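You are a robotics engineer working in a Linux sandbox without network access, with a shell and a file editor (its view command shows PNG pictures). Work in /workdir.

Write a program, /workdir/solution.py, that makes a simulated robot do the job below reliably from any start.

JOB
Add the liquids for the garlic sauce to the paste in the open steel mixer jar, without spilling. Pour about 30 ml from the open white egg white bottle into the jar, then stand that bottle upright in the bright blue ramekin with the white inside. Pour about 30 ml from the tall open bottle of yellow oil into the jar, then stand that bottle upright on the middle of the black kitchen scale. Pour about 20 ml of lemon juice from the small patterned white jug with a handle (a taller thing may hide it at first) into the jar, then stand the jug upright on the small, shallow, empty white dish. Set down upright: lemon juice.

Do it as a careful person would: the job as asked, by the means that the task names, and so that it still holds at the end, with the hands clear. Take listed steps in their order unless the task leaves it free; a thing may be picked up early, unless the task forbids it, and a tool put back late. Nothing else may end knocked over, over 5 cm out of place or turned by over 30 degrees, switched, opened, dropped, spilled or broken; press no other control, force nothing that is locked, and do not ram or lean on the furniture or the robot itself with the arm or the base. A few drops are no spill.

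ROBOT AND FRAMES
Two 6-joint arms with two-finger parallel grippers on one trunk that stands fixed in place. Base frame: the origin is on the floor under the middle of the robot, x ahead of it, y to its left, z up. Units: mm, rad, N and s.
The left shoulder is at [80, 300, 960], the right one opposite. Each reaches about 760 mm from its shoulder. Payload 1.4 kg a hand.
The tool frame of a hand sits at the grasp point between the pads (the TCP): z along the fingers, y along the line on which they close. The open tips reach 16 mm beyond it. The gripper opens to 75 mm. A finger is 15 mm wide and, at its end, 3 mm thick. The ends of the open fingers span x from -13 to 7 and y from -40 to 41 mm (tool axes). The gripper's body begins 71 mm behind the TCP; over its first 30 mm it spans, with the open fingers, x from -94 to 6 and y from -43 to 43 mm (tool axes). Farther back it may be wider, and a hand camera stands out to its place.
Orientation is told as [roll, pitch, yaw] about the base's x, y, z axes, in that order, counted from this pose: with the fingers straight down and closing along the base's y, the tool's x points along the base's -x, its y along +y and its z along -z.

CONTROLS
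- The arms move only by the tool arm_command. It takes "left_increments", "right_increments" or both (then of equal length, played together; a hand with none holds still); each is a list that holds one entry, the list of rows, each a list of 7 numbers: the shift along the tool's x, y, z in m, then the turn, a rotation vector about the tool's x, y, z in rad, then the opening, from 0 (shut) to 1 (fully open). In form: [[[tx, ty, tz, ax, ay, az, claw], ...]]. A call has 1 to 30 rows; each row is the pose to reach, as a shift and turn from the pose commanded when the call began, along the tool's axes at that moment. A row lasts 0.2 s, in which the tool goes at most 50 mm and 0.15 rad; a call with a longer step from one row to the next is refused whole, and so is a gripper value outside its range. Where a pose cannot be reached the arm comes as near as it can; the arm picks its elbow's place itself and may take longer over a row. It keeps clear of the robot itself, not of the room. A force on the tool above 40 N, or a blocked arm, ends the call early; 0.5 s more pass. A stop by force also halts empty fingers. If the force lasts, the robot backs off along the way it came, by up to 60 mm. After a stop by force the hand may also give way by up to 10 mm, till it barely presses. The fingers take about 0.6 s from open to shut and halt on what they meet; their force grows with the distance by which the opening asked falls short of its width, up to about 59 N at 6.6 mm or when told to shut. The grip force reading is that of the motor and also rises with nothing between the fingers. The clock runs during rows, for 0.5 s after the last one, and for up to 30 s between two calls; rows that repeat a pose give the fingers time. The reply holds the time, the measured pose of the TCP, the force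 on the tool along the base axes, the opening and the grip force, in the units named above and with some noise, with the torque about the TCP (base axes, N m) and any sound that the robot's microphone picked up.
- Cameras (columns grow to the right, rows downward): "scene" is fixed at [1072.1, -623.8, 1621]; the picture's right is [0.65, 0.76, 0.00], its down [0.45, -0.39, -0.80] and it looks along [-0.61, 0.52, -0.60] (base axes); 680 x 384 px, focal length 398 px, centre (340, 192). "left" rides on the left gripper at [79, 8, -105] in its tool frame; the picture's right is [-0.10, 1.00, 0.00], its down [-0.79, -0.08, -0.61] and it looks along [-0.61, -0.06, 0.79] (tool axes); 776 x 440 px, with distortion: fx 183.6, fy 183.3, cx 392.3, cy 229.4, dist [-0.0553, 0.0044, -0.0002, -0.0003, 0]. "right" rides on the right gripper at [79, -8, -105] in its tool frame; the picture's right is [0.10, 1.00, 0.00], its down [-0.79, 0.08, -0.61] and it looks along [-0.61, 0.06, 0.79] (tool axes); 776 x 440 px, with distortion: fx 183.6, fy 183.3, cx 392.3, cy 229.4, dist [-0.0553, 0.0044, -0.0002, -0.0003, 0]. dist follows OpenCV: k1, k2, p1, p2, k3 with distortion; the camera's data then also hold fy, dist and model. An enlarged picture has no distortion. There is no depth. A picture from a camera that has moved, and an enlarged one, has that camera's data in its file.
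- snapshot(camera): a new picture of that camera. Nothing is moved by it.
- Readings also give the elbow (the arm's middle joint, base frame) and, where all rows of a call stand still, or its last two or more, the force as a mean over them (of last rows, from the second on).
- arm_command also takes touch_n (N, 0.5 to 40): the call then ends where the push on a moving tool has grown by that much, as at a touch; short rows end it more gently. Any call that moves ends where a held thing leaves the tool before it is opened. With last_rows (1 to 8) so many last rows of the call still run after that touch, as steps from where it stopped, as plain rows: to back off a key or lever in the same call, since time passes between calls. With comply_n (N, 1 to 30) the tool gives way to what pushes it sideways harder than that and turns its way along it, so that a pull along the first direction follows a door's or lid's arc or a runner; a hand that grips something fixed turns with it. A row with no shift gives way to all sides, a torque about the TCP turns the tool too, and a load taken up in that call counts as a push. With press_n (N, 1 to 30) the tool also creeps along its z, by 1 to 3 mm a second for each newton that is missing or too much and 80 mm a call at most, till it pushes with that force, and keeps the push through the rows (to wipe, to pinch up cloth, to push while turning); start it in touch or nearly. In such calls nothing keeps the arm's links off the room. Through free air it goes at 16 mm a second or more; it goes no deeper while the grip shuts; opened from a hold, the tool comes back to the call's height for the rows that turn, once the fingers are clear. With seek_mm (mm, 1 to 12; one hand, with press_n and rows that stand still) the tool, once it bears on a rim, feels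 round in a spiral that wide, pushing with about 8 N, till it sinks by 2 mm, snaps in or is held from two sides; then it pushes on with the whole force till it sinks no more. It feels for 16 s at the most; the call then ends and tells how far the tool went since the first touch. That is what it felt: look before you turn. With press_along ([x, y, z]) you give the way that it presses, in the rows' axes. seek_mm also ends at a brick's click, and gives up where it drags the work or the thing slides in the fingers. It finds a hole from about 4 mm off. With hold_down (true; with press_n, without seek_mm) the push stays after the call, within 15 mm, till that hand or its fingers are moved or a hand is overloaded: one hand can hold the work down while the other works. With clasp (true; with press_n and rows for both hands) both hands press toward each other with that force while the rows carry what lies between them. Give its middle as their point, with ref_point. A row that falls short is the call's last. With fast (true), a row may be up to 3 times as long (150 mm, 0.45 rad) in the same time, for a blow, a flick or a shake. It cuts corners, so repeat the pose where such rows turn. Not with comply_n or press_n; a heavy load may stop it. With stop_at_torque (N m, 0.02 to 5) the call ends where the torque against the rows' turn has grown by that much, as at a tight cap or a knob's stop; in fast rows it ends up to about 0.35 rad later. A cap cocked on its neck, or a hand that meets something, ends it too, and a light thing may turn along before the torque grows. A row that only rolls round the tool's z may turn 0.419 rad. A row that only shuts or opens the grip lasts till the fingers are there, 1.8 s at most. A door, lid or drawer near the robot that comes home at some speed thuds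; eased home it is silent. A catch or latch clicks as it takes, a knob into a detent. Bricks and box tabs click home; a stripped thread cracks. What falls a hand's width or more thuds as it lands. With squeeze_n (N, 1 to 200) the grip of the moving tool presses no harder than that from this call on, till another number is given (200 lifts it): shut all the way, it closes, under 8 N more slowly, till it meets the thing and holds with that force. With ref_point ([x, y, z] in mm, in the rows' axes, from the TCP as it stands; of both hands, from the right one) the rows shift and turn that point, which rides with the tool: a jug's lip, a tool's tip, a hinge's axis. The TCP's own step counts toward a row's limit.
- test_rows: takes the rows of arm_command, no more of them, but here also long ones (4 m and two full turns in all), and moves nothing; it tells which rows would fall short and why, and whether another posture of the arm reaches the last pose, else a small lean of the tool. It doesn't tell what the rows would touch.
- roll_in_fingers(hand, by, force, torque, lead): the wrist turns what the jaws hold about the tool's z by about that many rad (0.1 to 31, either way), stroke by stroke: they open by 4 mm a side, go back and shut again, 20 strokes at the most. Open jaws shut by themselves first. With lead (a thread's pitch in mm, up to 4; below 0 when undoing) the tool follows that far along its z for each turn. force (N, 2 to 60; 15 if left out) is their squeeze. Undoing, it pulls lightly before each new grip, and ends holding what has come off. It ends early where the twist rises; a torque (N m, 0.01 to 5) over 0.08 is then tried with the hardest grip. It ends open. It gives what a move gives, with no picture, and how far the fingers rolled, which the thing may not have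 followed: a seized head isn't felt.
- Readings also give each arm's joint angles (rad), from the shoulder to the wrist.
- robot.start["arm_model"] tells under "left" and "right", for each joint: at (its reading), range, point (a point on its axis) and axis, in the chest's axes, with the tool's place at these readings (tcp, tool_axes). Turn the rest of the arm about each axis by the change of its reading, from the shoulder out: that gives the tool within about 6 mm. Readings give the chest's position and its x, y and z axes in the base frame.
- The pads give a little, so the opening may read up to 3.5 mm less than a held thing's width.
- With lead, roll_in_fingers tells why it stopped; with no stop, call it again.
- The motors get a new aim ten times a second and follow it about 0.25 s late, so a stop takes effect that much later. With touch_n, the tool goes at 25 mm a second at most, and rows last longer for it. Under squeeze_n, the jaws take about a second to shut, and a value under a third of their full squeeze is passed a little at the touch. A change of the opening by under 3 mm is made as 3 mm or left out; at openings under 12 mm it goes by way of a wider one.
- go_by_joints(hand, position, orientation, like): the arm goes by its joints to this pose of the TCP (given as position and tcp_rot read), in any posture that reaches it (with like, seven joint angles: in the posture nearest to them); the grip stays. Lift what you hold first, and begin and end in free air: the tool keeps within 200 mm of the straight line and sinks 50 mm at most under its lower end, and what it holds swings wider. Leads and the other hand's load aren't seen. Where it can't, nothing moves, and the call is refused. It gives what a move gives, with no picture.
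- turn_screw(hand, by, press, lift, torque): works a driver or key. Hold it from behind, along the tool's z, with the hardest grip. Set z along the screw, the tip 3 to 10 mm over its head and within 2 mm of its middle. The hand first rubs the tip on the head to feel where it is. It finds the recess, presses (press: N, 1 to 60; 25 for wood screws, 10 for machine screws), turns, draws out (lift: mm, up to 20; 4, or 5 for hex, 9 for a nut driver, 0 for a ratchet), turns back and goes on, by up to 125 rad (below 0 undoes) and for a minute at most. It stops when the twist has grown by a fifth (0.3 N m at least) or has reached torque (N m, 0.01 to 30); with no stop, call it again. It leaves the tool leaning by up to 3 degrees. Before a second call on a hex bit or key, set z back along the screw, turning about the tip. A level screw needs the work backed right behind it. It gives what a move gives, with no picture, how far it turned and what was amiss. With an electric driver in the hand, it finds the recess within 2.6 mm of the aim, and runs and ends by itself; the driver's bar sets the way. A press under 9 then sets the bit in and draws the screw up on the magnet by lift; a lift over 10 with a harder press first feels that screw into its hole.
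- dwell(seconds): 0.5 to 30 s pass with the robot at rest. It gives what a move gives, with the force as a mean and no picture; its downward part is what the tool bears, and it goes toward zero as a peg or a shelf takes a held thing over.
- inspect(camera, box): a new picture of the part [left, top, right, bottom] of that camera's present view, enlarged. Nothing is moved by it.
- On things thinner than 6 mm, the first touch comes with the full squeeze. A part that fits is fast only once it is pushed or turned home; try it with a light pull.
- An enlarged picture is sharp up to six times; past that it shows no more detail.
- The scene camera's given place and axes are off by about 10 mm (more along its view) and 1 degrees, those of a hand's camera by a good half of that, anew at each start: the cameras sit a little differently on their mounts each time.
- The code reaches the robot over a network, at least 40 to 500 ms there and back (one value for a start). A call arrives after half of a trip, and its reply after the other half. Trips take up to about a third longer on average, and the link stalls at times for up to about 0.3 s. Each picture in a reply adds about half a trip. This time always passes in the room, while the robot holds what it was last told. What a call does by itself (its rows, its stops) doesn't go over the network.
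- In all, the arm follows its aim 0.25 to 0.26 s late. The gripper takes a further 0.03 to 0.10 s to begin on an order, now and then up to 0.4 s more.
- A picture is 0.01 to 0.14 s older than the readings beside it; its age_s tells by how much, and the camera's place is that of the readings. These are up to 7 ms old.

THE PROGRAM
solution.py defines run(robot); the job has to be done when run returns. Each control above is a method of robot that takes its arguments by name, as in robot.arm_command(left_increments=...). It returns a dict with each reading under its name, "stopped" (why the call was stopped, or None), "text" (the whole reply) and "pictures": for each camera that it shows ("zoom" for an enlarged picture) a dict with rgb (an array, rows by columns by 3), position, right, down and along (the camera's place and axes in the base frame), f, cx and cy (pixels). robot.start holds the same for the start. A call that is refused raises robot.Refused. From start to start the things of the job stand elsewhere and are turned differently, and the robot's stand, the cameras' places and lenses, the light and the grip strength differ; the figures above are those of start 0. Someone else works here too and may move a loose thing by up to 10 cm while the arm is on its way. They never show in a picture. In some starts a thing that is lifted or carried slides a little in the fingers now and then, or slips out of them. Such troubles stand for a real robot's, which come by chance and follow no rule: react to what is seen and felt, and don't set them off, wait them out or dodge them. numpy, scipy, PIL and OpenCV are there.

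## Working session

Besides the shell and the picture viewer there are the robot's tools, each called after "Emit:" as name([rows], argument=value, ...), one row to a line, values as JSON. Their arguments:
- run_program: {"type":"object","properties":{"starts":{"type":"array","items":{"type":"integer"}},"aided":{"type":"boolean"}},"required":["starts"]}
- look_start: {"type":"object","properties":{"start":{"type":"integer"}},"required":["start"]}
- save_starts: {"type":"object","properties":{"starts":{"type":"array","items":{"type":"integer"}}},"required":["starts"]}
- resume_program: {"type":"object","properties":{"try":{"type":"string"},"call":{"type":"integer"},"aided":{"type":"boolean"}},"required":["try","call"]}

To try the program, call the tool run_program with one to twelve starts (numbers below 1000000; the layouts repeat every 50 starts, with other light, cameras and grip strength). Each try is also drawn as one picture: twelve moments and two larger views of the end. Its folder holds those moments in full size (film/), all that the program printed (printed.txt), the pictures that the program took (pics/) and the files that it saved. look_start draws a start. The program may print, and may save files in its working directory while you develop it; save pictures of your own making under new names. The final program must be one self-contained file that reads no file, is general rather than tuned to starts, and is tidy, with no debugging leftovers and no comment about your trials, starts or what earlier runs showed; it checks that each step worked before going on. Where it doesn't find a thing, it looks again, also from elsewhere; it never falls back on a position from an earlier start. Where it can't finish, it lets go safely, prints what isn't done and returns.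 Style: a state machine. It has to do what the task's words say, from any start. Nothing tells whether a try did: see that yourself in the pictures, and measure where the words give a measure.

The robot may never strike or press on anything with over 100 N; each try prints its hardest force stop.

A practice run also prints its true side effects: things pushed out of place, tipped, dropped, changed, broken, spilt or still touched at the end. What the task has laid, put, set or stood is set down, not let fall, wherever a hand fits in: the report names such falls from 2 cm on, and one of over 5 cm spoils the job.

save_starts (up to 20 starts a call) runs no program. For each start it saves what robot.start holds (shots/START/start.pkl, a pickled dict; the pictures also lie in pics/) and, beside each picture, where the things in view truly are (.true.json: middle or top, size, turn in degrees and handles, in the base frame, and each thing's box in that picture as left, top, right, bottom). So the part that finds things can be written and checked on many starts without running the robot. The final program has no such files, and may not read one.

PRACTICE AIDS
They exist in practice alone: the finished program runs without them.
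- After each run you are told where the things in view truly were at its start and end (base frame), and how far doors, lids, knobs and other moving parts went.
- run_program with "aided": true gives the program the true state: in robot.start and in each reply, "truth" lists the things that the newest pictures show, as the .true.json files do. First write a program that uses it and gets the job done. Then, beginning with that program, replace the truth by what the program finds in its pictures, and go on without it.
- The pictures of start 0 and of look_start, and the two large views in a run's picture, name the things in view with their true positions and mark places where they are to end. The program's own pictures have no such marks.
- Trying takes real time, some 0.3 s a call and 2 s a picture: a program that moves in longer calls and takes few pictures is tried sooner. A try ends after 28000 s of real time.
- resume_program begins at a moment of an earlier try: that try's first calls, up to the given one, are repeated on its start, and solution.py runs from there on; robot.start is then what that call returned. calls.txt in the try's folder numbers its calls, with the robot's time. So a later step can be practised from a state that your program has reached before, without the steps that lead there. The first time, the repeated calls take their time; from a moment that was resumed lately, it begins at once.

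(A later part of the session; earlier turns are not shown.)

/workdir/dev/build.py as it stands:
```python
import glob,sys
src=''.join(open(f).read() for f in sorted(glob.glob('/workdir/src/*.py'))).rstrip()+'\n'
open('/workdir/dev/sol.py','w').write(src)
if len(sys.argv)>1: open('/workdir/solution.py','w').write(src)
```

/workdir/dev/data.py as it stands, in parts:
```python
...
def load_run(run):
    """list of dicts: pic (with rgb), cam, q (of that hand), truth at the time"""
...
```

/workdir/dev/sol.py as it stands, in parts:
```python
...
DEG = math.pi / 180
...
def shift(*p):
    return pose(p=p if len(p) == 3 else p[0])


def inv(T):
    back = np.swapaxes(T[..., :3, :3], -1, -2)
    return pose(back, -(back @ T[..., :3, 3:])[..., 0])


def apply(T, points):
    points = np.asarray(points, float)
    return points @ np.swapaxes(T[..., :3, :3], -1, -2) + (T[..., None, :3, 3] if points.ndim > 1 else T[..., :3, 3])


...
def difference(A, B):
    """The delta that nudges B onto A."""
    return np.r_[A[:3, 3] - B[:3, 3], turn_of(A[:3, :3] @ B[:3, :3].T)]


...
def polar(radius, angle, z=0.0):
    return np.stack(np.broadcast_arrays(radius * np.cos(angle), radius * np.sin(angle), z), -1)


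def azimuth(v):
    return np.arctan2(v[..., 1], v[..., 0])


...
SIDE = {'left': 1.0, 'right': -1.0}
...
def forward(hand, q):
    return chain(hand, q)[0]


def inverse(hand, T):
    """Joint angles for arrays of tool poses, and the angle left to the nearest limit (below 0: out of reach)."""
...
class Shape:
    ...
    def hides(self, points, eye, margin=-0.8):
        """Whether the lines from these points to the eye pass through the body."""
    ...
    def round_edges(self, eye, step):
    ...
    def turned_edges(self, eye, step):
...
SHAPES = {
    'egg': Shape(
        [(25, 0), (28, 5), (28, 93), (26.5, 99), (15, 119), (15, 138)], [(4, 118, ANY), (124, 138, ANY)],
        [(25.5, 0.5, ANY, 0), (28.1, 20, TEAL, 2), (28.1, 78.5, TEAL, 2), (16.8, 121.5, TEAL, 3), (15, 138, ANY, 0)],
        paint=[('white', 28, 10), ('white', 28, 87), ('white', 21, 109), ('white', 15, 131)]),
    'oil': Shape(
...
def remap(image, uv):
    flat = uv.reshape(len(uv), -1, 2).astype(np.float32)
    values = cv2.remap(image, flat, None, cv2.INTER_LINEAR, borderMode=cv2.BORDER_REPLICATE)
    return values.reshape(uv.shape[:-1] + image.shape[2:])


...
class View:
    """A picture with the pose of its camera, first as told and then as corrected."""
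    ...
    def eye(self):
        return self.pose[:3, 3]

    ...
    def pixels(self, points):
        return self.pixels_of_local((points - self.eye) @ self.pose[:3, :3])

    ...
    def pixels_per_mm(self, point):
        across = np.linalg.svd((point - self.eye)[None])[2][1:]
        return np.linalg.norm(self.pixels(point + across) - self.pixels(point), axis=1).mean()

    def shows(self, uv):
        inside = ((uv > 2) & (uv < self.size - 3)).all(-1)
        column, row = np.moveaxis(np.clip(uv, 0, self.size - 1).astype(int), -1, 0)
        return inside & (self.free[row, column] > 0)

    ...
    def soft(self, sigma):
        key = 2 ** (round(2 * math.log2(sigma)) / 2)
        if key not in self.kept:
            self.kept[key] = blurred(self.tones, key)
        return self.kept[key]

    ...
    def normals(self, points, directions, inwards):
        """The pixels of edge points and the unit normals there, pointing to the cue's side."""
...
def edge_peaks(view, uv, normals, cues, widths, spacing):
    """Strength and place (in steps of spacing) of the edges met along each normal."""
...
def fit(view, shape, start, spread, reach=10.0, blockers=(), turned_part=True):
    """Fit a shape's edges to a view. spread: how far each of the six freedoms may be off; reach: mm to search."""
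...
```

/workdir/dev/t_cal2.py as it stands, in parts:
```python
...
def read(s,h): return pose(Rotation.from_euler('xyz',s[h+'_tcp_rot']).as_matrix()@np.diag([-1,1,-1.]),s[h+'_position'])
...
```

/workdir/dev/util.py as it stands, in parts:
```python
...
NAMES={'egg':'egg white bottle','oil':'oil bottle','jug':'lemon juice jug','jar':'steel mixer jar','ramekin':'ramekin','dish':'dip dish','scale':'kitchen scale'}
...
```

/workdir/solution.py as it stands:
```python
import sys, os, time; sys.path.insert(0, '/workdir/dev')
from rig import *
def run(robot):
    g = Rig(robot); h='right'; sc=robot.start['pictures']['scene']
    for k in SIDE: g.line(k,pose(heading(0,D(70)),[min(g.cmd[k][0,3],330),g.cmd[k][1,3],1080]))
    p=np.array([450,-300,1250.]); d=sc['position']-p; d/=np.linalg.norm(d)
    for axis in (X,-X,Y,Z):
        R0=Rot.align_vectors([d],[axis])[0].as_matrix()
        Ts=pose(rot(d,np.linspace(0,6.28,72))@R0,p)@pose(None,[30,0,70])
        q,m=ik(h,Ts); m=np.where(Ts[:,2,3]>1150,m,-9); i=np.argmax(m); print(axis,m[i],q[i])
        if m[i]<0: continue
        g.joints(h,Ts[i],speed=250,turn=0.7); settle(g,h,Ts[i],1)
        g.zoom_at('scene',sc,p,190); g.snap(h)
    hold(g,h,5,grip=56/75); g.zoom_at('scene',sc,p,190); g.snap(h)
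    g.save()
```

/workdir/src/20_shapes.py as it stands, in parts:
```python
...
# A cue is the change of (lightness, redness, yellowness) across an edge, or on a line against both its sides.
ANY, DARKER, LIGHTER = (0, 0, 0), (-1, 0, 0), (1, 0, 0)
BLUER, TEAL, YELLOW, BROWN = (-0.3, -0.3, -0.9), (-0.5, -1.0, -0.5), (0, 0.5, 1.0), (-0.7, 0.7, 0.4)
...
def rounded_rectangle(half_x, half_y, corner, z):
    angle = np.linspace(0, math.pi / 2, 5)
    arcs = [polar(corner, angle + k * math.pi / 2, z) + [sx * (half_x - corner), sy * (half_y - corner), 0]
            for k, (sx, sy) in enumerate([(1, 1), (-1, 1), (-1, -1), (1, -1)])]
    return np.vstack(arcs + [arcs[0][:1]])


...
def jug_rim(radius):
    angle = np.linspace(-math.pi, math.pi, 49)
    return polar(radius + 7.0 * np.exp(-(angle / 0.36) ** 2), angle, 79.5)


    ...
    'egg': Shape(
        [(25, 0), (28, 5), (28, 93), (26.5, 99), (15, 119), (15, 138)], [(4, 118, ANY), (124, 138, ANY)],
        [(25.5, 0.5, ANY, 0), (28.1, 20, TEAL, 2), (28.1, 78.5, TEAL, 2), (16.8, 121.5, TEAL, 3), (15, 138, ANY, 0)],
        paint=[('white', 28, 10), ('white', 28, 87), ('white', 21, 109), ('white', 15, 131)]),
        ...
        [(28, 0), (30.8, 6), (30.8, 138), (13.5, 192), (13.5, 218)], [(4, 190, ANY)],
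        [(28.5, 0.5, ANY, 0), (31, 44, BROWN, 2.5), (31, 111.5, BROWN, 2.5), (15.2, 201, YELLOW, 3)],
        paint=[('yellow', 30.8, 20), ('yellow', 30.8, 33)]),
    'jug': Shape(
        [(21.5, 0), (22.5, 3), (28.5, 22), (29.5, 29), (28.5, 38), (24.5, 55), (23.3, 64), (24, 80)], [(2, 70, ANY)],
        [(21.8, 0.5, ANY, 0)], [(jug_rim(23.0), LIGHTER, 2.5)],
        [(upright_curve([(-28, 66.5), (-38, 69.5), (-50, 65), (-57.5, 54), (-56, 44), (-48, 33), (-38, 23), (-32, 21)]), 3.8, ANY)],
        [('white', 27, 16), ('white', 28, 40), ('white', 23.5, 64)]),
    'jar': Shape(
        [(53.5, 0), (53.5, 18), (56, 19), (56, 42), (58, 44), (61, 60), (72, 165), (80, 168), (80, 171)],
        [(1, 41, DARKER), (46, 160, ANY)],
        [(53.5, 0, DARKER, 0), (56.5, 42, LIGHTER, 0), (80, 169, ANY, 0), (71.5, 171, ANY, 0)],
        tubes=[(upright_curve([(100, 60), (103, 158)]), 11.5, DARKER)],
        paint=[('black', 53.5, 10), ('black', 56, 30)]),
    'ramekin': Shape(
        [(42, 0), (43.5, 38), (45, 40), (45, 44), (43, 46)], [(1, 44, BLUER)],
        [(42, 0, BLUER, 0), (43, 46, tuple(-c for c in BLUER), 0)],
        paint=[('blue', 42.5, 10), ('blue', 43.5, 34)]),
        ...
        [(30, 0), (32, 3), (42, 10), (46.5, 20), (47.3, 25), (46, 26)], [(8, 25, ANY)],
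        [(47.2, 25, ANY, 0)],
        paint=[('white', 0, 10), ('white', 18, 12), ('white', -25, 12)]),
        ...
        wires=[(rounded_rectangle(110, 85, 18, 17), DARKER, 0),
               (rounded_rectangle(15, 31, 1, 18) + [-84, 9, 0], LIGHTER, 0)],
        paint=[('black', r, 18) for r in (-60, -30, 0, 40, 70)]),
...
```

View /workdir/pics/a.png

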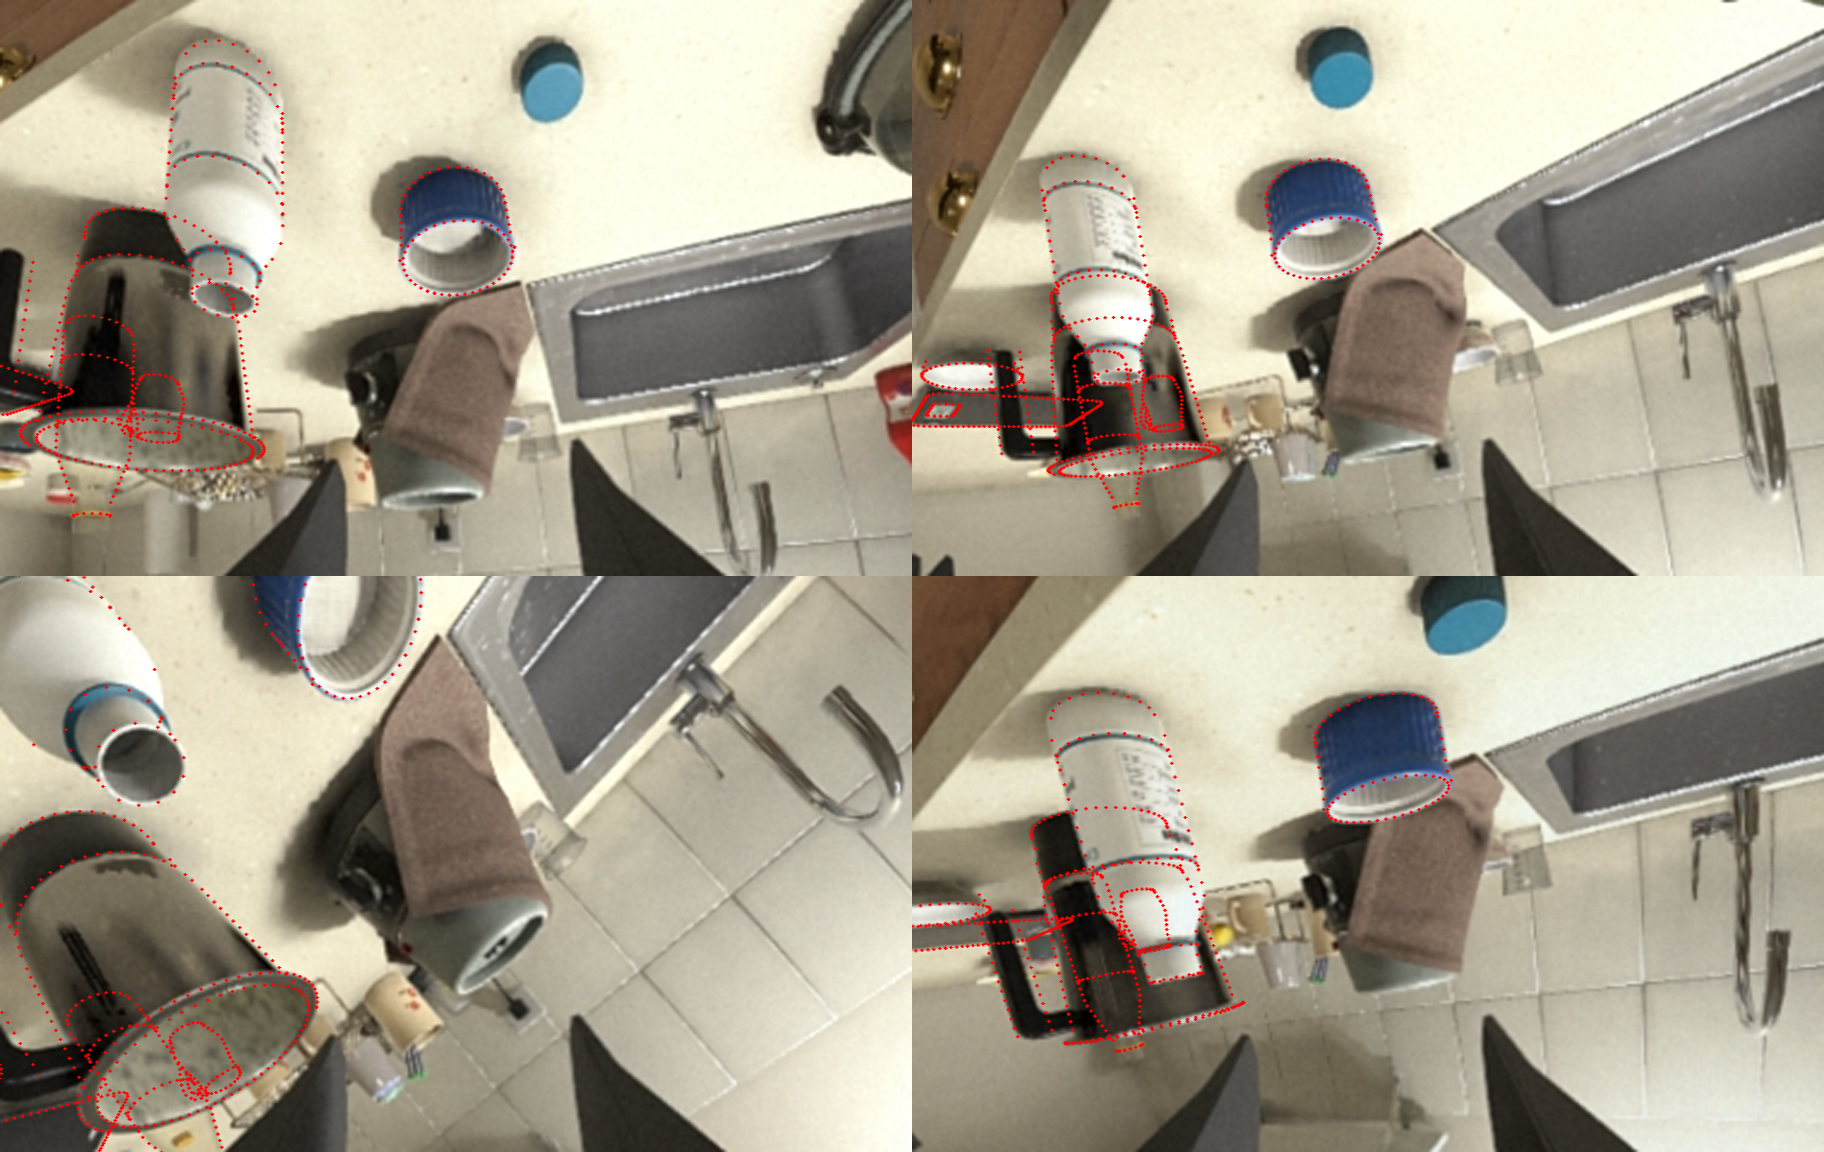

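```bash
cd /workdir; cat > dev/t_cal5.py <<'E'
from util import *
out=pickle.load(open('dev/cal2.pkl','rb')); M=pickle.load(open('dev/cal3.pkl','rb')); keys=list(out)
B=shift(-0.5,-0.3,-3.5)
def model(kind,h,q,p):
    T=forward(h,q+p[:6]*DEG); T0=forward(h,q)
    if kind=='base': T=shift(p[6:9])@T
    if kind=='tool': T=T@shift(p[6:9])
    if kind=='both': T=shift(p[6:9])@T@shift(p[9:12])
    if kind=='scale': T[:,:3,3]=T0[:,:3,3]+(T[:,:3,3]-T0[:,:3,3])*(1+p[9]/30)+p[6:9]
    if kind=='free': T[:,:3,3]=forward(h,q+p[6:12]*DEG/5)[:,:3,3]
    return T
for kind,n in (('none',6),('base',9),('tool',9),('both',12),('scale',10),('free',12)):
    E=[]; cost=0
    for k in keys:
        rows=[r for r in out[k] if r['n']>=2]; q=np.array([r['q'] for r in rows]); sd=np.array([r['sd'][:3] for r in rows])
        def err(p): return np.array([difference(t,r['true']) for t,r in zip(model(kind,k[1],q,p)@B@M[k],rows)])
        def res(p): e=err(p); return np.r_[(e[:,:3]/sd).ravel(),e[:,3:].ravel()/(.2*DEG),p[:6]/5,p[6:]/30]
        r=least_squares(res,np.zeros(n),loss='soft_l1'); e=err(r.x); E.append(e); cost+=r.cost
        if kind in('base','scale'): print('   ',k,r.x,np.sqrt((e[:,:3]**2).mean(0)))
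    print(kind,round(cost),np.sqrt((np.vstack(E)**2).mean(0))*[1,1,1,57,57,57])
E
time python3 dev/t_cal5.py
```

```text
none 270 [2.31 3.89 1.72 0.31 0.21 0.21]
    (0, 'left') [ 0.24 -0.06  0.68 -1.47  2.41  0.19 -9.75 -2.54  5.82] [1.39 0.97 1.44]
    (0, 'right') [-0.3  -0.12  0.64  3.35 -0.41  2.96 11.06 -2.86 -2.3 ] [0.88 1.45 1.31]
    (6, 'left') [-0.5   0.39  0.13  0.27 -0.54 -3.03 -5.   -2.73  1.6 ] [1.87 0.73 1.59]
    (6, 'right') [-0.62 -0.07  0.61 -0.5  -2.15  1.48 -4.56 -3.71  2.19] [0.64 0.98 1.47]
    (9, 'left') [ -0.99   0.29   0.02  -4.66  -2.11  -2.79 -23.8   -3.39   4.37] [0.73 1.38 0.96]
    (9, 'right') [-0.01  0.31  0.4   1.    0.38 -8.02  0.32  6.27  1.38] [1.63 0.51 1.79]
    (13, 'left') [-0.83 -0.57  1.47 -0.7  -1.81  1.48 -5.44  1.72  4.66] [1.21 1.81 1.74]
    (13, 'right') [ 0.35 -0.21  1.22  1.34  1.68 -1.96  4.48  2.61  0.63] [1.19 0.72 1.94]
    (19, 'left') [-0.23 -0.1   1.19 -0.98  1.47 -2.42 -8.41 -5.71  6.54] [3.06 1.79 2.09]
    (19, 'right') [-0.27 -0.02  0.76  2.72  0.81  0.73  7.83  3.31  0.  ] [1.18 0.42 0.75]
    (22, 'left') [ 0.77 -0.    0.72  0.31  3.31 -1.77 -1.73 -3.95  1.72] [0.9 1.  1.2]
    (22, 'right') [-0.98 -0.11  1.81 -0.23 -3.13  0.14  0.37 -3.17  6.38] [0.93 0.88 0.89]
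base 132 [1.43 1.13 1.5  0.25 0.16 0.18]
tool 199 [1.68 2.33 2.24 0.28 0.17 0.2 ]
both 122 [1.4  0.99 1.35 0.25 0.16 0.18]
    (0, 'left') [ 0.25 -0.01  1.1  -1.94  2.42  0.2  -9.67 -1.15  6.86 -7.55] [1.31 0.96 1.22]
    (0, 'right') [-0.3  -0.12  0.64  3.34 -0.41  2.96 11.07 -2.86 -2.21  0.15] [0.87 1.45 1.32]
    (6, 'left') [-0.49  0.39  0.12  0.28 -0.53 -3.02 -5.13 -3.    1.88  3.21] [1.88 0.75 1.56]
    (6, 'right') [-0.62 -0.11  0.67 -0.51 -2.15  1.47 -4.41 -4.39  2.8   6.41] [0.65 0.95 1.3 ]
    (9, 'left') [ -0.99   0.14  -0.01  -4.47  -2.1   -2.79 -23.75  -3.52   2.99   2.3 ] [0.73 1.32 1.04]
    (9, 'right') [-0.02  0.24  0.52  0.95  0.38 -8.04  0.44  5.69  0.94 -3.69] [1.7  0.62 1.53]
    (13, 'left') [-0.84 -0.49  1.35 -0.66 -1.81  1.47 -5.46  1.95  5.37  5.85] [1.17 1.75 1.6 ]
    (13, 'right') [ 0.35 -0.26  1.25  1.35  1.68 -1.96  4.51  2.52  0.32 -0.97] [1.16 0.72 1.92]
    (19, 'left') [-0.19  0.04  0.74 -0.69  1.49 -2.39 -9.09 -7.22  5.99  8.49] [3.2  1.78 1.93]
    (19, 'right') [-0.28 -0.23  0.88  2.81  0.8   0.73  8.    3.1  -1.02 -2.71] [1.03 0.44 0.84]
    (22, 'left') [ 0.81  0.17  0.44  0.39  3.31 -1.73 -2.35 -5.58  3.09  9.9 ] [0.87 0.91 0.54]
    (22, 'right') [-0.98 -0.12  1.81 -0.22 -3.13  0.14  0.37 -3.12  6.26 -0.41] [0.94 0.87 0.89]
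scale 129 [1.45 1.11 1.38 0.25 0.16 0.18]
free 211 [2.13 3.63 1.49 0.25 0.16 0.18]
real	0m8.825s
user	0m8.957s
sys	0m0.044s
```

```bash
cd /workdir
cat > dev/views.py <<'E'
from util import *
def calibrated(starts=(0,6,9,13,19,22)):
    out=pickle.load(open('dev/cal2.pkl','rb')); res=pickle.load(open('dev/cal.pkl','rb'))
    for s in starts:
        D_=load_run(f'runs/014_start{s}')
        for cam in('scene','left','right'):
            P,tr=res[s,cam]; i=-1
            for o,(p,free) in zip([o for o in D_ if o['cam']==cam],P):
                v=View(o['pic'],cam); v.pose=p; v.free=free; v.zoom=o['zoom']; v.s=s; v.truth=tr
                if cam!='scene':
                    i+=not o['zoom']; v.pose=out[s,cam][i]['true']
                yield v
E
cat > dev/t_res.py <<'E'
from views import *
from collections import defaultdict
R=defaultdict(list); top=[]
for v in calibrated():
    tr=v.truth
    for k,S in SHAPES.items():
        c=apply(tr[k],[0,0,S.height/2])
        if not v.shows(v.pixels(c)): continue
        sc=v.pixels_per_mm(c)
        if sc<0.85: continue
        bl=[(SHAPES[j],tr[j]) for j in NAMES if j!=k]
        m=fit(v,S,tr[k],[1.,1.,.7,.002,.002,.02],5,bl)
        if m.score<0.4 or m.seen<0.6: continue
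        T=m.pose; eye=apply(inv(T),v.eye)
        if k=='scale':
            a,b=np.meshgrid(np.arange(-125,125,.3),np.arange(-100,100,.3)); top.append(remap(v.rgb,v.pixels(apply(T,np.stack([a,b,0*a+18],-1).reshape(-1,3)).reshape(a.shape+(3,)))))
        for g,(p,d,i,cue,w) in enumerate([*S.round_edges(eye,2.),*S.turned_edges(eye,2.)]):
            if not len(p): continue
            keep=~S.hides(p,eye); P=apply(T,p); uv,n=v.normals(P,d@T[:3,:3].T,i@T[:3,:3].T); keep&=v.shows(uv)
            for o,at in bl: keep&=~o.hides(apply(inv(at),P),apply(inv(at),v.eye),2.)
            if keep.sum()<3: continue
            sp=max(1,.5*sc); st,pl=edge_peaks(v,uv[keep],n[keep],np.tile(cue,(keep.sum(),1)).astype(float),np.full(keep.sum(),w*sc),sp)
            off=pl*sp/sc; pk=p[keep]
            no=2*len(S.outline)
            for j in range(len(pk)):
                if g<no: key=(k,'outline',int(pk[j,2]//(S.height/8)*(S.height/8)))
                else:
                    cs=math.cos(azimuth(pk[j])-azimuth(eye)); key=(k,'part',g-no,'near' if cs>.6 else 'far' if cs<-.6 else 'side')
                R[key].append((st[j],off[j]))
bins=np.arange(-5,5.1,.5)
for key in sorted(R):
    st=np.array([a for a,b in R[key]]); off=np.array([b for a,b in R[key]])
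    h=np.array([(st*np.exp(-.5*((off-b)/.4)**2)).sum()/len(st) for b in bins])
    print(key,len(st),'peak',bins[h.argmax()],''.join(str(min(9,int(x*20))) for x in h))
im=np.median(np.array(top),0).astype(np.uint8)[...,::-1].copy()
for x in range(-120,121,10):
    for y in range(-90,91,10): cv2.circle(im,(int((x+125)/.3),int((y+100)/.3)),1,(0,0,255) if x and y else (0,255,0),-1)
cv2.imwrite('pics/a.png',im)
E
python3 dev/t_res.py
```

```text
('dish', 'outline', 6) 18 peak 0.0 244201101798510000001
('dish', 'outline', 9) 90 peak 0.0 111221001596323442101
('dish', 'outline', 13) 91 peak 0.0 111221001586444421111
('dish', 'outline', 16) 46 peak 0.5 011111000378764311211
('dish', 'outline', 19) 92 peak 0.5 111100000389632233211
('dish', 'outline', 22) 46 peak 0.0 011100000599300256311
('dish', 'part', 0, 'far') 1238 peak 0.0 111010004994137852000
('dish', 'part', 0, 'near') 1215 peak 0.0 222211114994100010000
('dish', 'part', 0, 'side') 1665 peak 0.0 000000002997103664100
('egg', 'outline', 0) 171 peak 0.0 011110003795211111110
('egg', 'outline', 17) 253 peak -0.5 000000015995211111221
('egg', 'outline', 34) 240 peak -0.5 000000016994211122221
('egg', 'outline', 51) 270 peak -0.5 000000015984212111111
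('egg', 'outline', 69) 275 peak 0.0 000000003675311010000
('egg', 'outline', 86) 290 peak 0.0 000000001598210100000
('egg', 'outline', 103) 208 peak 0.0 000111112442000000000
('egg', 'outline', 120) 230 peak 0.0 000011224893123221100
('egg', 'part', 0, 'near') 253 peak -0.5 122354224653111111110
('egg', 'part', 0, 'side') 103 peak -1.0 222221256310000111111
('egg', 'part', 1, 'near') 278 peak 1.0 000000000038951000000
('egg', 'part', 1, 'side') 313 peak -2.0 000001110001111000000
('egg', 'part', 2, 'near') 358 peak 0.5 000000000189710000000
('egg', 'part', 2, 'side') 356 peak 0.5 000000000022210000000
('egg', 'part', 3, 'near') 255 peak 0.0 000000002899200000000
('egg', 'part', 3, 'side') 340 peak 0.0 000000002796100000000
('egg', 'part', 4, 'far') 224 peak 2.0 000010124675467641001
('egg', 'part', 4, 'near') 208 peak 1.0 000000223227994100111
('egg', 'part', 4, 'side') 320 peak 1.5 000000124652477421000
('jar', 'outline', 0) 58 peak 1.5 111000000123664210000
('jar', 'outline', 21) 97 peak 0.5 100000011145322100011
('jar', 'outline', 42) 198 peak 0.5 000000001257753222222
('jar', 'outline', 64) 289 peak 1.5 000000000002697432224
('jar', 'outline', 85) 302 peak 2.0 000000000000278752124
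('jar', 'outline', 106) 308 peak 2.0 000000000000366653222
('jar', 'outline', 128) 258 peak 2.0 111111111111223211111
('jar', 'outline', 149) 122 peak 2.0 111222111111244432111
('jar', 'part', 0, 'near') 313 peak 0.0 222100003998200000000
('jar', 'part', 0, 'side') 257 peak 0.0 112110001452012332222
('jar', 'part', 1, 'near') 455 peak 0.5 000000000268863100000
('jar', 'part', 1, 'side') 177 peak 0.0 000000001243100000000
('jar', 'part', 2, 'far') 480 peak 0.0 000001335995358644576
('jar', 'part', 2, 'near') 1050 peak 0.0 010012323697554334553
('jar', 'part', 2, 'side') 1243 peak 0.0 011100124797311244322
('jar', 'part', 3, 'far') 858 peak 0.0 655676433587422222111
('jar', 'part', 3, 'near') 938 peak -0.5 554332346631000000111
('jar', 'part', 3, 'side') 1266 peak 0.0 333332235895321111111
('jar', 'part', 4, 'far') 31 peak 2.0 000010000000112100000
('jar', 'part', 4, 'near') 45 peak -0.5 000013223433320000000
('jar', 'part', 4, 'side') 487 peak 4.5 000000001221210011232
('jar', 'part', 5, 'near') 49 peak 5.0 000000000000000000003
('jar', 'part', 5, 'side') 633 peak 5.0 000000001233321122113
('jug', 'outline', 0) 76 peak -0.5 122220004851011101111
('jug', 'outline', 10) 104 peak -0.5 111110004982011111122
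('jug', 'outline', 20) 95 peak 0.0 000000014663111222100
('jug', 'outline', 30) 99 peak -0.5 000000013553210011110
('jug', 'outline', 40) 110 peak -0.5 110000014763111211110
('jug', 'outline', 50) 110 peak -0.5 000000014652111100000
('jug', 'outline', 60) 110 peak -0.5 000000012332110011000
('jug', 'part', 0, 'near') 152 peak 0.0 233321112354100122344
('jug', 'part', 0, 'side') 88 peak -0.5 111221113442112100011
('jug', 'part', 1, 'far') 228 peak -1.0 000001379941000000000
('jug', 'part', 1, 'near') 246 peak -0.5 000000039982000000000
('jug', 'part', 1, 'side') 342 peak -0.5 000000159951000000000
('jug', 'part', 2, 'far') 26 peak 0.0 000000001452000000000
('jug', 'part', 2, 'near') 124 peak -0.5 111111124630000000000
('jug', 'part', 2, 'side') 87 peak -0.5 000000023442100132222
('jug', 'part', 3, 'far') 36 peak 0.0 001451001583000000000
('jug', 'part', 3, 'near') 140 peak -0.5 211001324652000000000
('jug', 'part', 3, 'side') 98 peak 0.0 000011101454321111221
('oil', 'outline', 0) 261 peak 2.5 000000012455314764311
('oil', 'outline', 27) 367 peak 0.0 000000014676322222101
('oil', 'outline', 54) 351 peak -0.5 000000026885311110001
('oil', 'outline', 81) 388 peak 0.0 000000125785211111111
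('oil', 'outline', 109) 391 peak 0.0 000000013565323442111
('oil', 'outline', 136) 333 peak 0.0 000000002796322443310
('oil', 'outline', 163) 271 peak 0.0 110000001598311453100
('oil', 'part', 0, 'near') 267 peak 0.0 100000001699200000000
('oil', 'part', 0, 'side') 115 peak -2.0 000014741256531100111
('oil', 'part', 1, 'near') 371 peak 0.5 221000000169821100000
('oil', 'part', 1, 'side') 336 peak 0.5 000111100011101101111
('oil', 'part', 2, 'near') 406 peak 1.5 223310000014555321000
('oil', 'part', 2, 'side') 348 peak 2.5 000011110010001210011
('oil', 'part', 3, 'near') 148 peak 0.0 000000013799400000000
('oil', 'part', 3, 'side') 164 peak 0.0 000000002465310000000
('ramekin', 'outline', 0) 50 peak -0.5 000000005992011100122
('ramekin', 'outline', 5) 83 peak -0.5 000000005982100000012
('ramekin', 'outline', 11) 89 peak -0.5 000000004993000110011
('ramekin', 'outline', 17) 90 peak 0.0 000000003884211000001
('ramekin', 'outline', 23) 89 peak 0.0 000000012586210000000
('ramekin', 'outline', 28) 51 peak 0.0 000000014787200000000
('ramekin', 'outline', 34) 46 peak 0.5 000000012456520000000
('ramekin', 'outline', 40) 60 peak 0.0 000000004995000000000
('ramekin', 'part', 0, 'near') 448 peak 0.5 000000000399400000000
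('ramekin', 'part', 0, 'side') 341 peak 0.0 000000012597310001112
('ramekin', 'part', 1, 'far') 610 peak 0.5 000000000025310000011
('ramekin', 'part', 1, 'near') 565 peak 0.0 000000014997200000000
('ramekin', 'part', 1, 'side') 840 peak 0.5 000000000179720000000
('scale', 'part', 0, 'far') 1989 peak 0.0 000000002999200000000
('scale', 'part', 0, 'near') 1535 peak 0.0 110000002696210022222
('scale', 'part', 0, 'side') 2305 peak 0.0 100000000599300000000
('scale', 'part', 1, 'far') 91 peak 0.0 100000000252000001431
('scale', 'part', 1, 'near') 1019 peak 4.5 000000110001101221232
('scale', 'part', 1, 'side') 537 peak 5.0 000000000143100000034
```

View /workdir/pics/a.png

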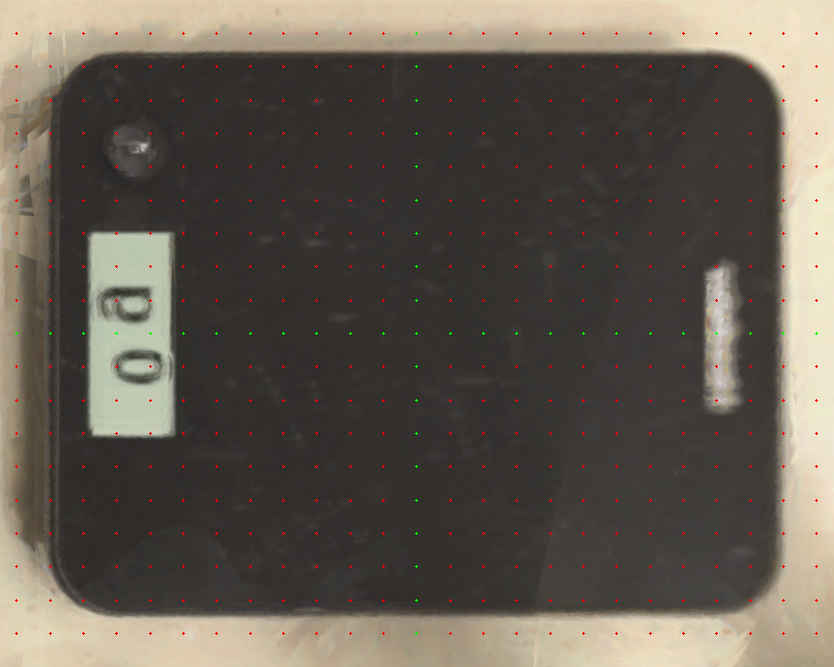

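```bash
cd /workdir; python3 - <<'E'
s=open('src/20_shapes.py').read()
s=s.replace("(28.1, 20, TEAL, 2), (28.1, 78.5, TEAL, 2), (16.8, 121.5, TEAL, 3), (15, 138, ANY, 0)]","(28.2, 21.4, TEAL, 2), (28.2, 78, TEAL, 2), (16.8, 121.5, TEAL, 3), (14.7, 138, ANY, 0)]")
s=s.replace("[(25, 0), (28, 5), (28, 93)","[(25.5, 0), (28.2, 5), (28.2, 93)").replace("[(25.5, 0.5, ANY, 0), (28.2","[(26, 0.5, ANY, 0), (28.2")
s=s.replace("(31, 44, BROWN, 2.5), (31, 111.5, BROWN, 2.5)","(31, 44.6, BROWN, 2.5), (31, 110, BROWN, 2.5)")
s=s.replace("[(53.5, 0), (53.5, 18), (56, 19), (56, 42), (58, 44), (61, 60), (72, 165), (80, 168), (80, 171)]","[(52.8, 0), (52.8, 18), (55.3, 19), (55.3, 42), (57.5, 45), (59.7, 60), (70, 165), (80, 168), (80, 171)]")
s=s.replace("(53.5, 0, DARKER, 0), (56.5, 42, LIGHTER, 0)","(53, 0, DARKER, 0), (56, 42.6, LIGHTER, 0)").replace("(103, 158)]), 11.5, DARKER","(103, 158)]), 9.0, DARKER")
s=s.replace("jug_rim(23.0)","jug_rim(23.5)").replace("[(21.5, 0), (22.5, 3), (28.5, 22), (29.5, 29), (28.5, 38), (24.5, 55), (23.3, 64), (24, 80)]","[(22, 0), (23, 3), (28.7, 22), (29.8, 29), (28.8, 38), (24.9, 55), (23.7, 64), (24.4, 80)]").replace("(21.8, 0.5, ANY, 0)","(22.2, 0.5, ANY, 0)").replace("3.8, ANY","4.1, ANY")
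s=s.replace("(43, 46, tuple(-c for c in BLUER), 0)","(42.7, 46, WHITER, 0)").replace("ANY, DARKER, LIGHTER = (0, 0, 0), (-1, 0, 0), (1, 0, 0)","ANY, DARKER, LIGHTER, WHITER = (0, 0, 0), (-1, 0, 0), (1, 0, 0), (0.3, 0.3, 0.9)")
s=s.replace("[(42, 0), (43.5, 38), (45, 40), (45, 44), (43, 46)]","[(42.2, 0), (43.5, 38), (45, 40), (45, 44), (42.7, 46)]")
s=s.replace("[(47.2, 25, ANY, 0)],","[(47.3, 25, ANY, 0), (42.3, 10.3, ANY, 0)],")
s=s.replace("rounded_rectangle(15, 31, 1, 18) + [-84, 9, 0]","rounded_rectangle(12.7, 30.5, 1, 18) - 85.3 * X")
open('src/20_shapes.py','w').write(s)
E
python3 dev/build.py; cat > dev/t_col.py <<'E'
from views import *
from collections import defaultdict
R=defaultdict(list)
g=np.stack(np.meshgrid(np.arange(450,760,15.),np.arange(-450,451,15.),[900.]),-1).reshape(-1,3)
for v in calibrated():
    tr=v.truth; uv=v.pixels(g); t=remap(v.soft(1),uv[v.shows(uv)][None])[0]; t=t[t[:,0]>np.median(t[:,0])]; ref=np.median(t,0)
    R['ref',v.camera=='scene'].append(ref)
    for k,S in SHAPES.items():
        T=tr[k]; eye=apply(inv(T),v.eye)
        for col,r,z in S.paint:
            P=apply(T,polar(r,azimuth(eye)+np.array([-.8,0,.8]),z)); uv=v.pixels(P); keep=v.shows(uv)
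            for j in NAMES:
                if j!=k: keep&=~SHAPES[j].hides(apply(inv(tr[j]),P),apply(inv(tr[j]),v.eye),4.)
            if keep.any(): R[k,col]+=list(remap(v.soft(1),uv[keep][None])[0]-ref)
for k in sorted(R): print(k,len(R[k]),*[np.percentile(np.array(R[k])[:,i],[3,15,50,85,97]) for i in range(3)])
E
python3 dev/t_col.py
```

```text
Traceback (most recent call last):
  File "/workdir/dev/t_col.py", line 6, in <module>
    tr=v.truth; uv=v.pixels(g); t=remap(v.soft(1),uv[v.shows(uv)][None])[0]; t=t[t[:,0]>np.median(t[:,0])]; ref=np.median(t,0)
                                  ~~~~~^^^^^^^^^^^^^^^^^^^^^^^^^^^^^^^^^
  File "/workdir/dev/sol.py", line 313, in remap
    values = cv2.remap(image, flat, None, cv2.INTER_LINEAR, borderMode=cv2.BORDER_REPLICATE)
cv2.error: OpenCV(4.12.0) /io/opencv/modules/imgproc/src/imgwarp.cpp:1703: error: (-215:Assertion failed) !_map1.empty() in function 'remap'
```

```bash
cd /workdir; sed -i 's/tr=v.truth; uv=v.pixels(g); t=/tr=v.truth; uv=v.pixels(g)\n    if v.shows(uv).sum()<100: continue\n    t=/' dev/t_col.py; python3 dev/t_col.py
```

```text
('dish', 'white') 829 [-1.32 -0.34  0.03  0.17  0.38] [-0.07 -0.03 -0.01  0.02  0.05] [-0.14 -0.1  -0.06 -0.    0.08]
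('egg', 'white') 1017 [-0.99 -0.53 -0.23  0.04  0.19] [-0.04 -0.02  0.01  0.04  0.07] [-0.11 -0.06  0.02  0.08  0.13]
('jar', 'black') 530 [-1.83 -1.65 -1.32 -0.95 -0.66] [-0.01  0.01  0.03  0.06  0.08] [-0.02  0.    0.05  0.11  0.15]
('jug', 'white') 560 [-1.61 -0.6  -0.31 -0.05  0.09] [-0.03 -0.01  0.02  0.05  0.07] [-0.1  -0.05  0.03  0.09  0.14]
('oil', 'yellow') 482 [-1.26 -0.67 -0.51 -0.35 -0.25] [-0.01  0.05  0.09  0.12  0.14] [-0.02  0.16  0.34  0.57  0.72]
('ramekin', 'blue') 412 [-1.36 -1.21 -0.97 -0.7  -0.52] [-0.3  -0.25 -0.16 -0.09 -0.02] [-0.59 -0.52 -0.41 -0.29 -0.16]
('ref', False) 96 [5.12 5.31 5.5  5.57 5.59] [-0.    0.01  0.04  0.09  0.13] [0.04 0.08 0.12 0.18 0.27]
('ref', True) 24 [5.29 5.44 5.49 5.53 5.55] [0.01 0.02 0.05 0.07 0.08] [0.08 0.11 0.14 0.16 0.18]
('scale', 'black') 1289 [-1.34 -1.24 -1.06 -0.76 -0.41] [-0.03 -0.02  0.01  0.03  0.05] [-0.12 -0.1  -0.05  0.01  0.05]
```

```bash
cd /workdir
cat > dev/t_sag.py <<'E'
from util import *
A=[]
for run in sorted(glob.glob('runs/014_*'))+['runs/015_start0','runs/005_start0']:
    log=pickle.load(open(run+'/log.pkl','rb'))
    for h in SIDE:
        prev=None
        for e in log:
            if e['tag']!='move': continue
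            qc=inverse(h,e['cmd'][h])[0]; qr=np.delete(e['r'][h+'_joint angles'],2)
            if prev is not None and np.abs(qc-prev).max()>1e-3: A.append(np.r_[qr-qc,qc-prev,qc,int(run.split('start')[1]),SIDE[h]])
            prev=qc
A=np.array(A); print(len(A))
for j in range(6):
    k=np.abs(A[:,6+j])>0.06; up=A[k,6+j]>0; e=np.degrees(A[k,j])
    print('J',j+1,'moving +',e[up].mean().round(2),e[up].std().round(2),'moving -',e[~up].mean().round(2),e[~up].std().round(2),'by start',[ (round((e[~up&(A[k,18]==s)].mean()-e[up&(A[k,18]==s)].mean())/2,2).item(),round((e[~up&(A[k,18]==s)].mean()+e[up&(A[k,18]==s)].mean())/2,2).item()) for s in (0,6,9,13,19,22)])
# loaded
for run in ('runs/006_start0','runs/008_start0'):
    for e in pickle.load(open(run+'/log.pkl','rb')):
        if e['tag']=='move' and e['r']['right_finger_force']>20:
            qc=inverse('right',e['cmd']['right'])[0]; qr=np.delete(e['r']['right_joint angles'],2); T=forward('right',qr); c=apply(T,[35,0,13])
            J=np.array([(apply(forward('right',qr+1e-4*np.eye(6)[j]),[35,0,13])-c)[2]/1e-4 for j in range(6)])
            print(e['r']['t'],np.degrees(qr-qc),-J*.252*9.81e-3)
E
python3 dev/t_sag.py
```

```text
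104
J 1 moving + -0.19 0.19 moving - 0.29 0.23 by start [(0.19, 0.08), (0.33, 0.14), (0.29, -0.0), (0.15, -0.01), (0.29, -0.01), (0.24, 0.07)]
J 2 moving + -0.28 0.2 moving - 0.28 0.2 by start [(0.35, -0.07), (0.15, 0.02), (0.25, 0.12), (0.27, -0.02), (0.22, -0.08), (0.37, 0.1)]
J 3 moving + -0.39 0.31 moving - 0.44 0.35 by start [(0.48, 0.14), (0.14, -0.2), (0.4, -0.1), (0.3, 0.05), (0.38, 0.18), (0.7, -0.07)]
J 4 moving + -0.38 0.28 moving - 0.47 0.3 by start [(0.51, 0.05), (0.26, 0.11), (0.4, 0.1), (0.4, 0.08), (0.42, -0.13), (0.46, 0.11)]
J 5 moving + -0.3 0.23 moving - 0.48 0.26 by start [(0.3, 0.13), (0.52, 0.21), (0.41, 0.02), (0.34, 0.01), (0.35, 0.03), (0.45, 0.12)]
J 6 moving + -0.29 0.14 moving - 0.32 0.28 by start [(0.19, -0.03), (0.36, 0.15), (0.28, 0.0), (0.32, -0.05), (0.35, -0.05), (0.38, 0.04)]
13.9 [ 0.14 -0.58  0.47 -0.29  0.2  -0.26] [-0.    1.38  1.11  0.51  0.03  0.  ]
15.9 [-0.09  1.67  1.23  1.92  0.02 -0.26] [-0.    1.36  1.09  0.47  0.04 -0.  ]
18.6 [ 0.19  1.62  0.5   2.73  0.06 -0.22] [-0.    1.27  1.1   0.48  0.02 -0.  ]
19.7 [ 0.16  1.76  0.53  2.92  0.   -0.4 ] [-0.    1.29  1.12  0.52  0.02  0.  ]
20.7 [ 0.1   1.54  0.34  2.94  0.   -0.4 ] [-0.    1.29  1.12  0.52  0.01  0.  ]
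21.7 [ 0.1   1.29  0.45  2.84  0.12 -0.4 ] [-0.    1.29  1.12  0.52  0.01  0.  ]
22.7 [ 0.1   1.02  0.25  3.14  0.12 -0.4 ] [-0.    1.29  1.12  0.52  0.01  0.  ]
23.7 [ 0.1   0.84  0.41  2.64  0.12 -0.4 ] [-0.    1.29  1.12  0.53  0.01  0.  ]
24.7 [ 0.1   0.54  0.36  2.08  0.12 -0.4 ] [-0.    1.29  1.13  0.53  0.01  0.  ]
25.7 [ 0.16  0.21  0.16  1.87  0.12 -0.4 ] [-0.    1.29  1.13  0.54  0.01  0.  ]
26.7 [ 0.1  -0.14 -0.02  1.65  0.12 -0.4 ] [-0.    1.3   1.13  0.54  0.01  0.  ]
27.7 [ 0.1  -0.51 -0.01  1.15  0.   -0.4 ] [-0.    1.3   1.13  0.55  0.01  0.  ]
44.3 [-0.21  0.3  -0.08 -1.19 -0.    0.11] [-0.    1.31  1.1   0.52  0.01  0.  ]
46.1 [-0.26  1.89  1.64  0.94 -0.    0.11] [-0.    1.29  1.1   0.48  0.02 -0.  ]
48.2 [-0.34  0.16  1.72  1.23 -0.2  -0.03] [-0.    1.43  1.09  0.5  -0.01  0.  ]
49.2 [-0.48  0.72  0.56  2.57 -0.33  0.06] [-0.    1.45  1.1   0.52 -0.01 -0.  ]
55.0 [-0.34  0.9  -0.27  2.31 -0.53  1.12] [-0.    1.41  0.99  0.36 -0.03  0.19]
56.1 [-0.38  2.5   0.37  1.32 -0.79  0.46] [-0.    1.41  0.98  0.36 -0.05  0.19]
58.4 [-0.42  2.34 -0.38  2.54 -0.59  1.05] [-0.    1.4   0.98  0.36 -0.04  0.19]
60.1 [-0.44  2.23  0.12  1.63 -0.48  0.64] [-0.    1.4   0.98  0.36 -0.03  0.19]
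61.7 [-0.36  2.15  0.02  2.33 -0.51  0.93] [-0.    1.4   0.98  0.36 -0.03  0.19]
63.4 [-0.39  2.06  0.28  2.22 -0.35  0.82] [-0.    1.4   0.98  0.35 -0.02  0.2 ]
65.1 [-0.43  1.95  0.44  2.23 -0.39  1.  ] [-0.    1.4   0.98  0.35 -0.01  0.2 ]
66.8 [-0.42  1.84  0.62  1.95 -0.4   1.07] [-0.    1.4   0.98  0.35 -0.    0.2 ]
68.8 [-0.27  1.99  0.71  0.81  0.24  0.46] [-0.    1.4   0.97  0.35 -0.05  0.19]
```

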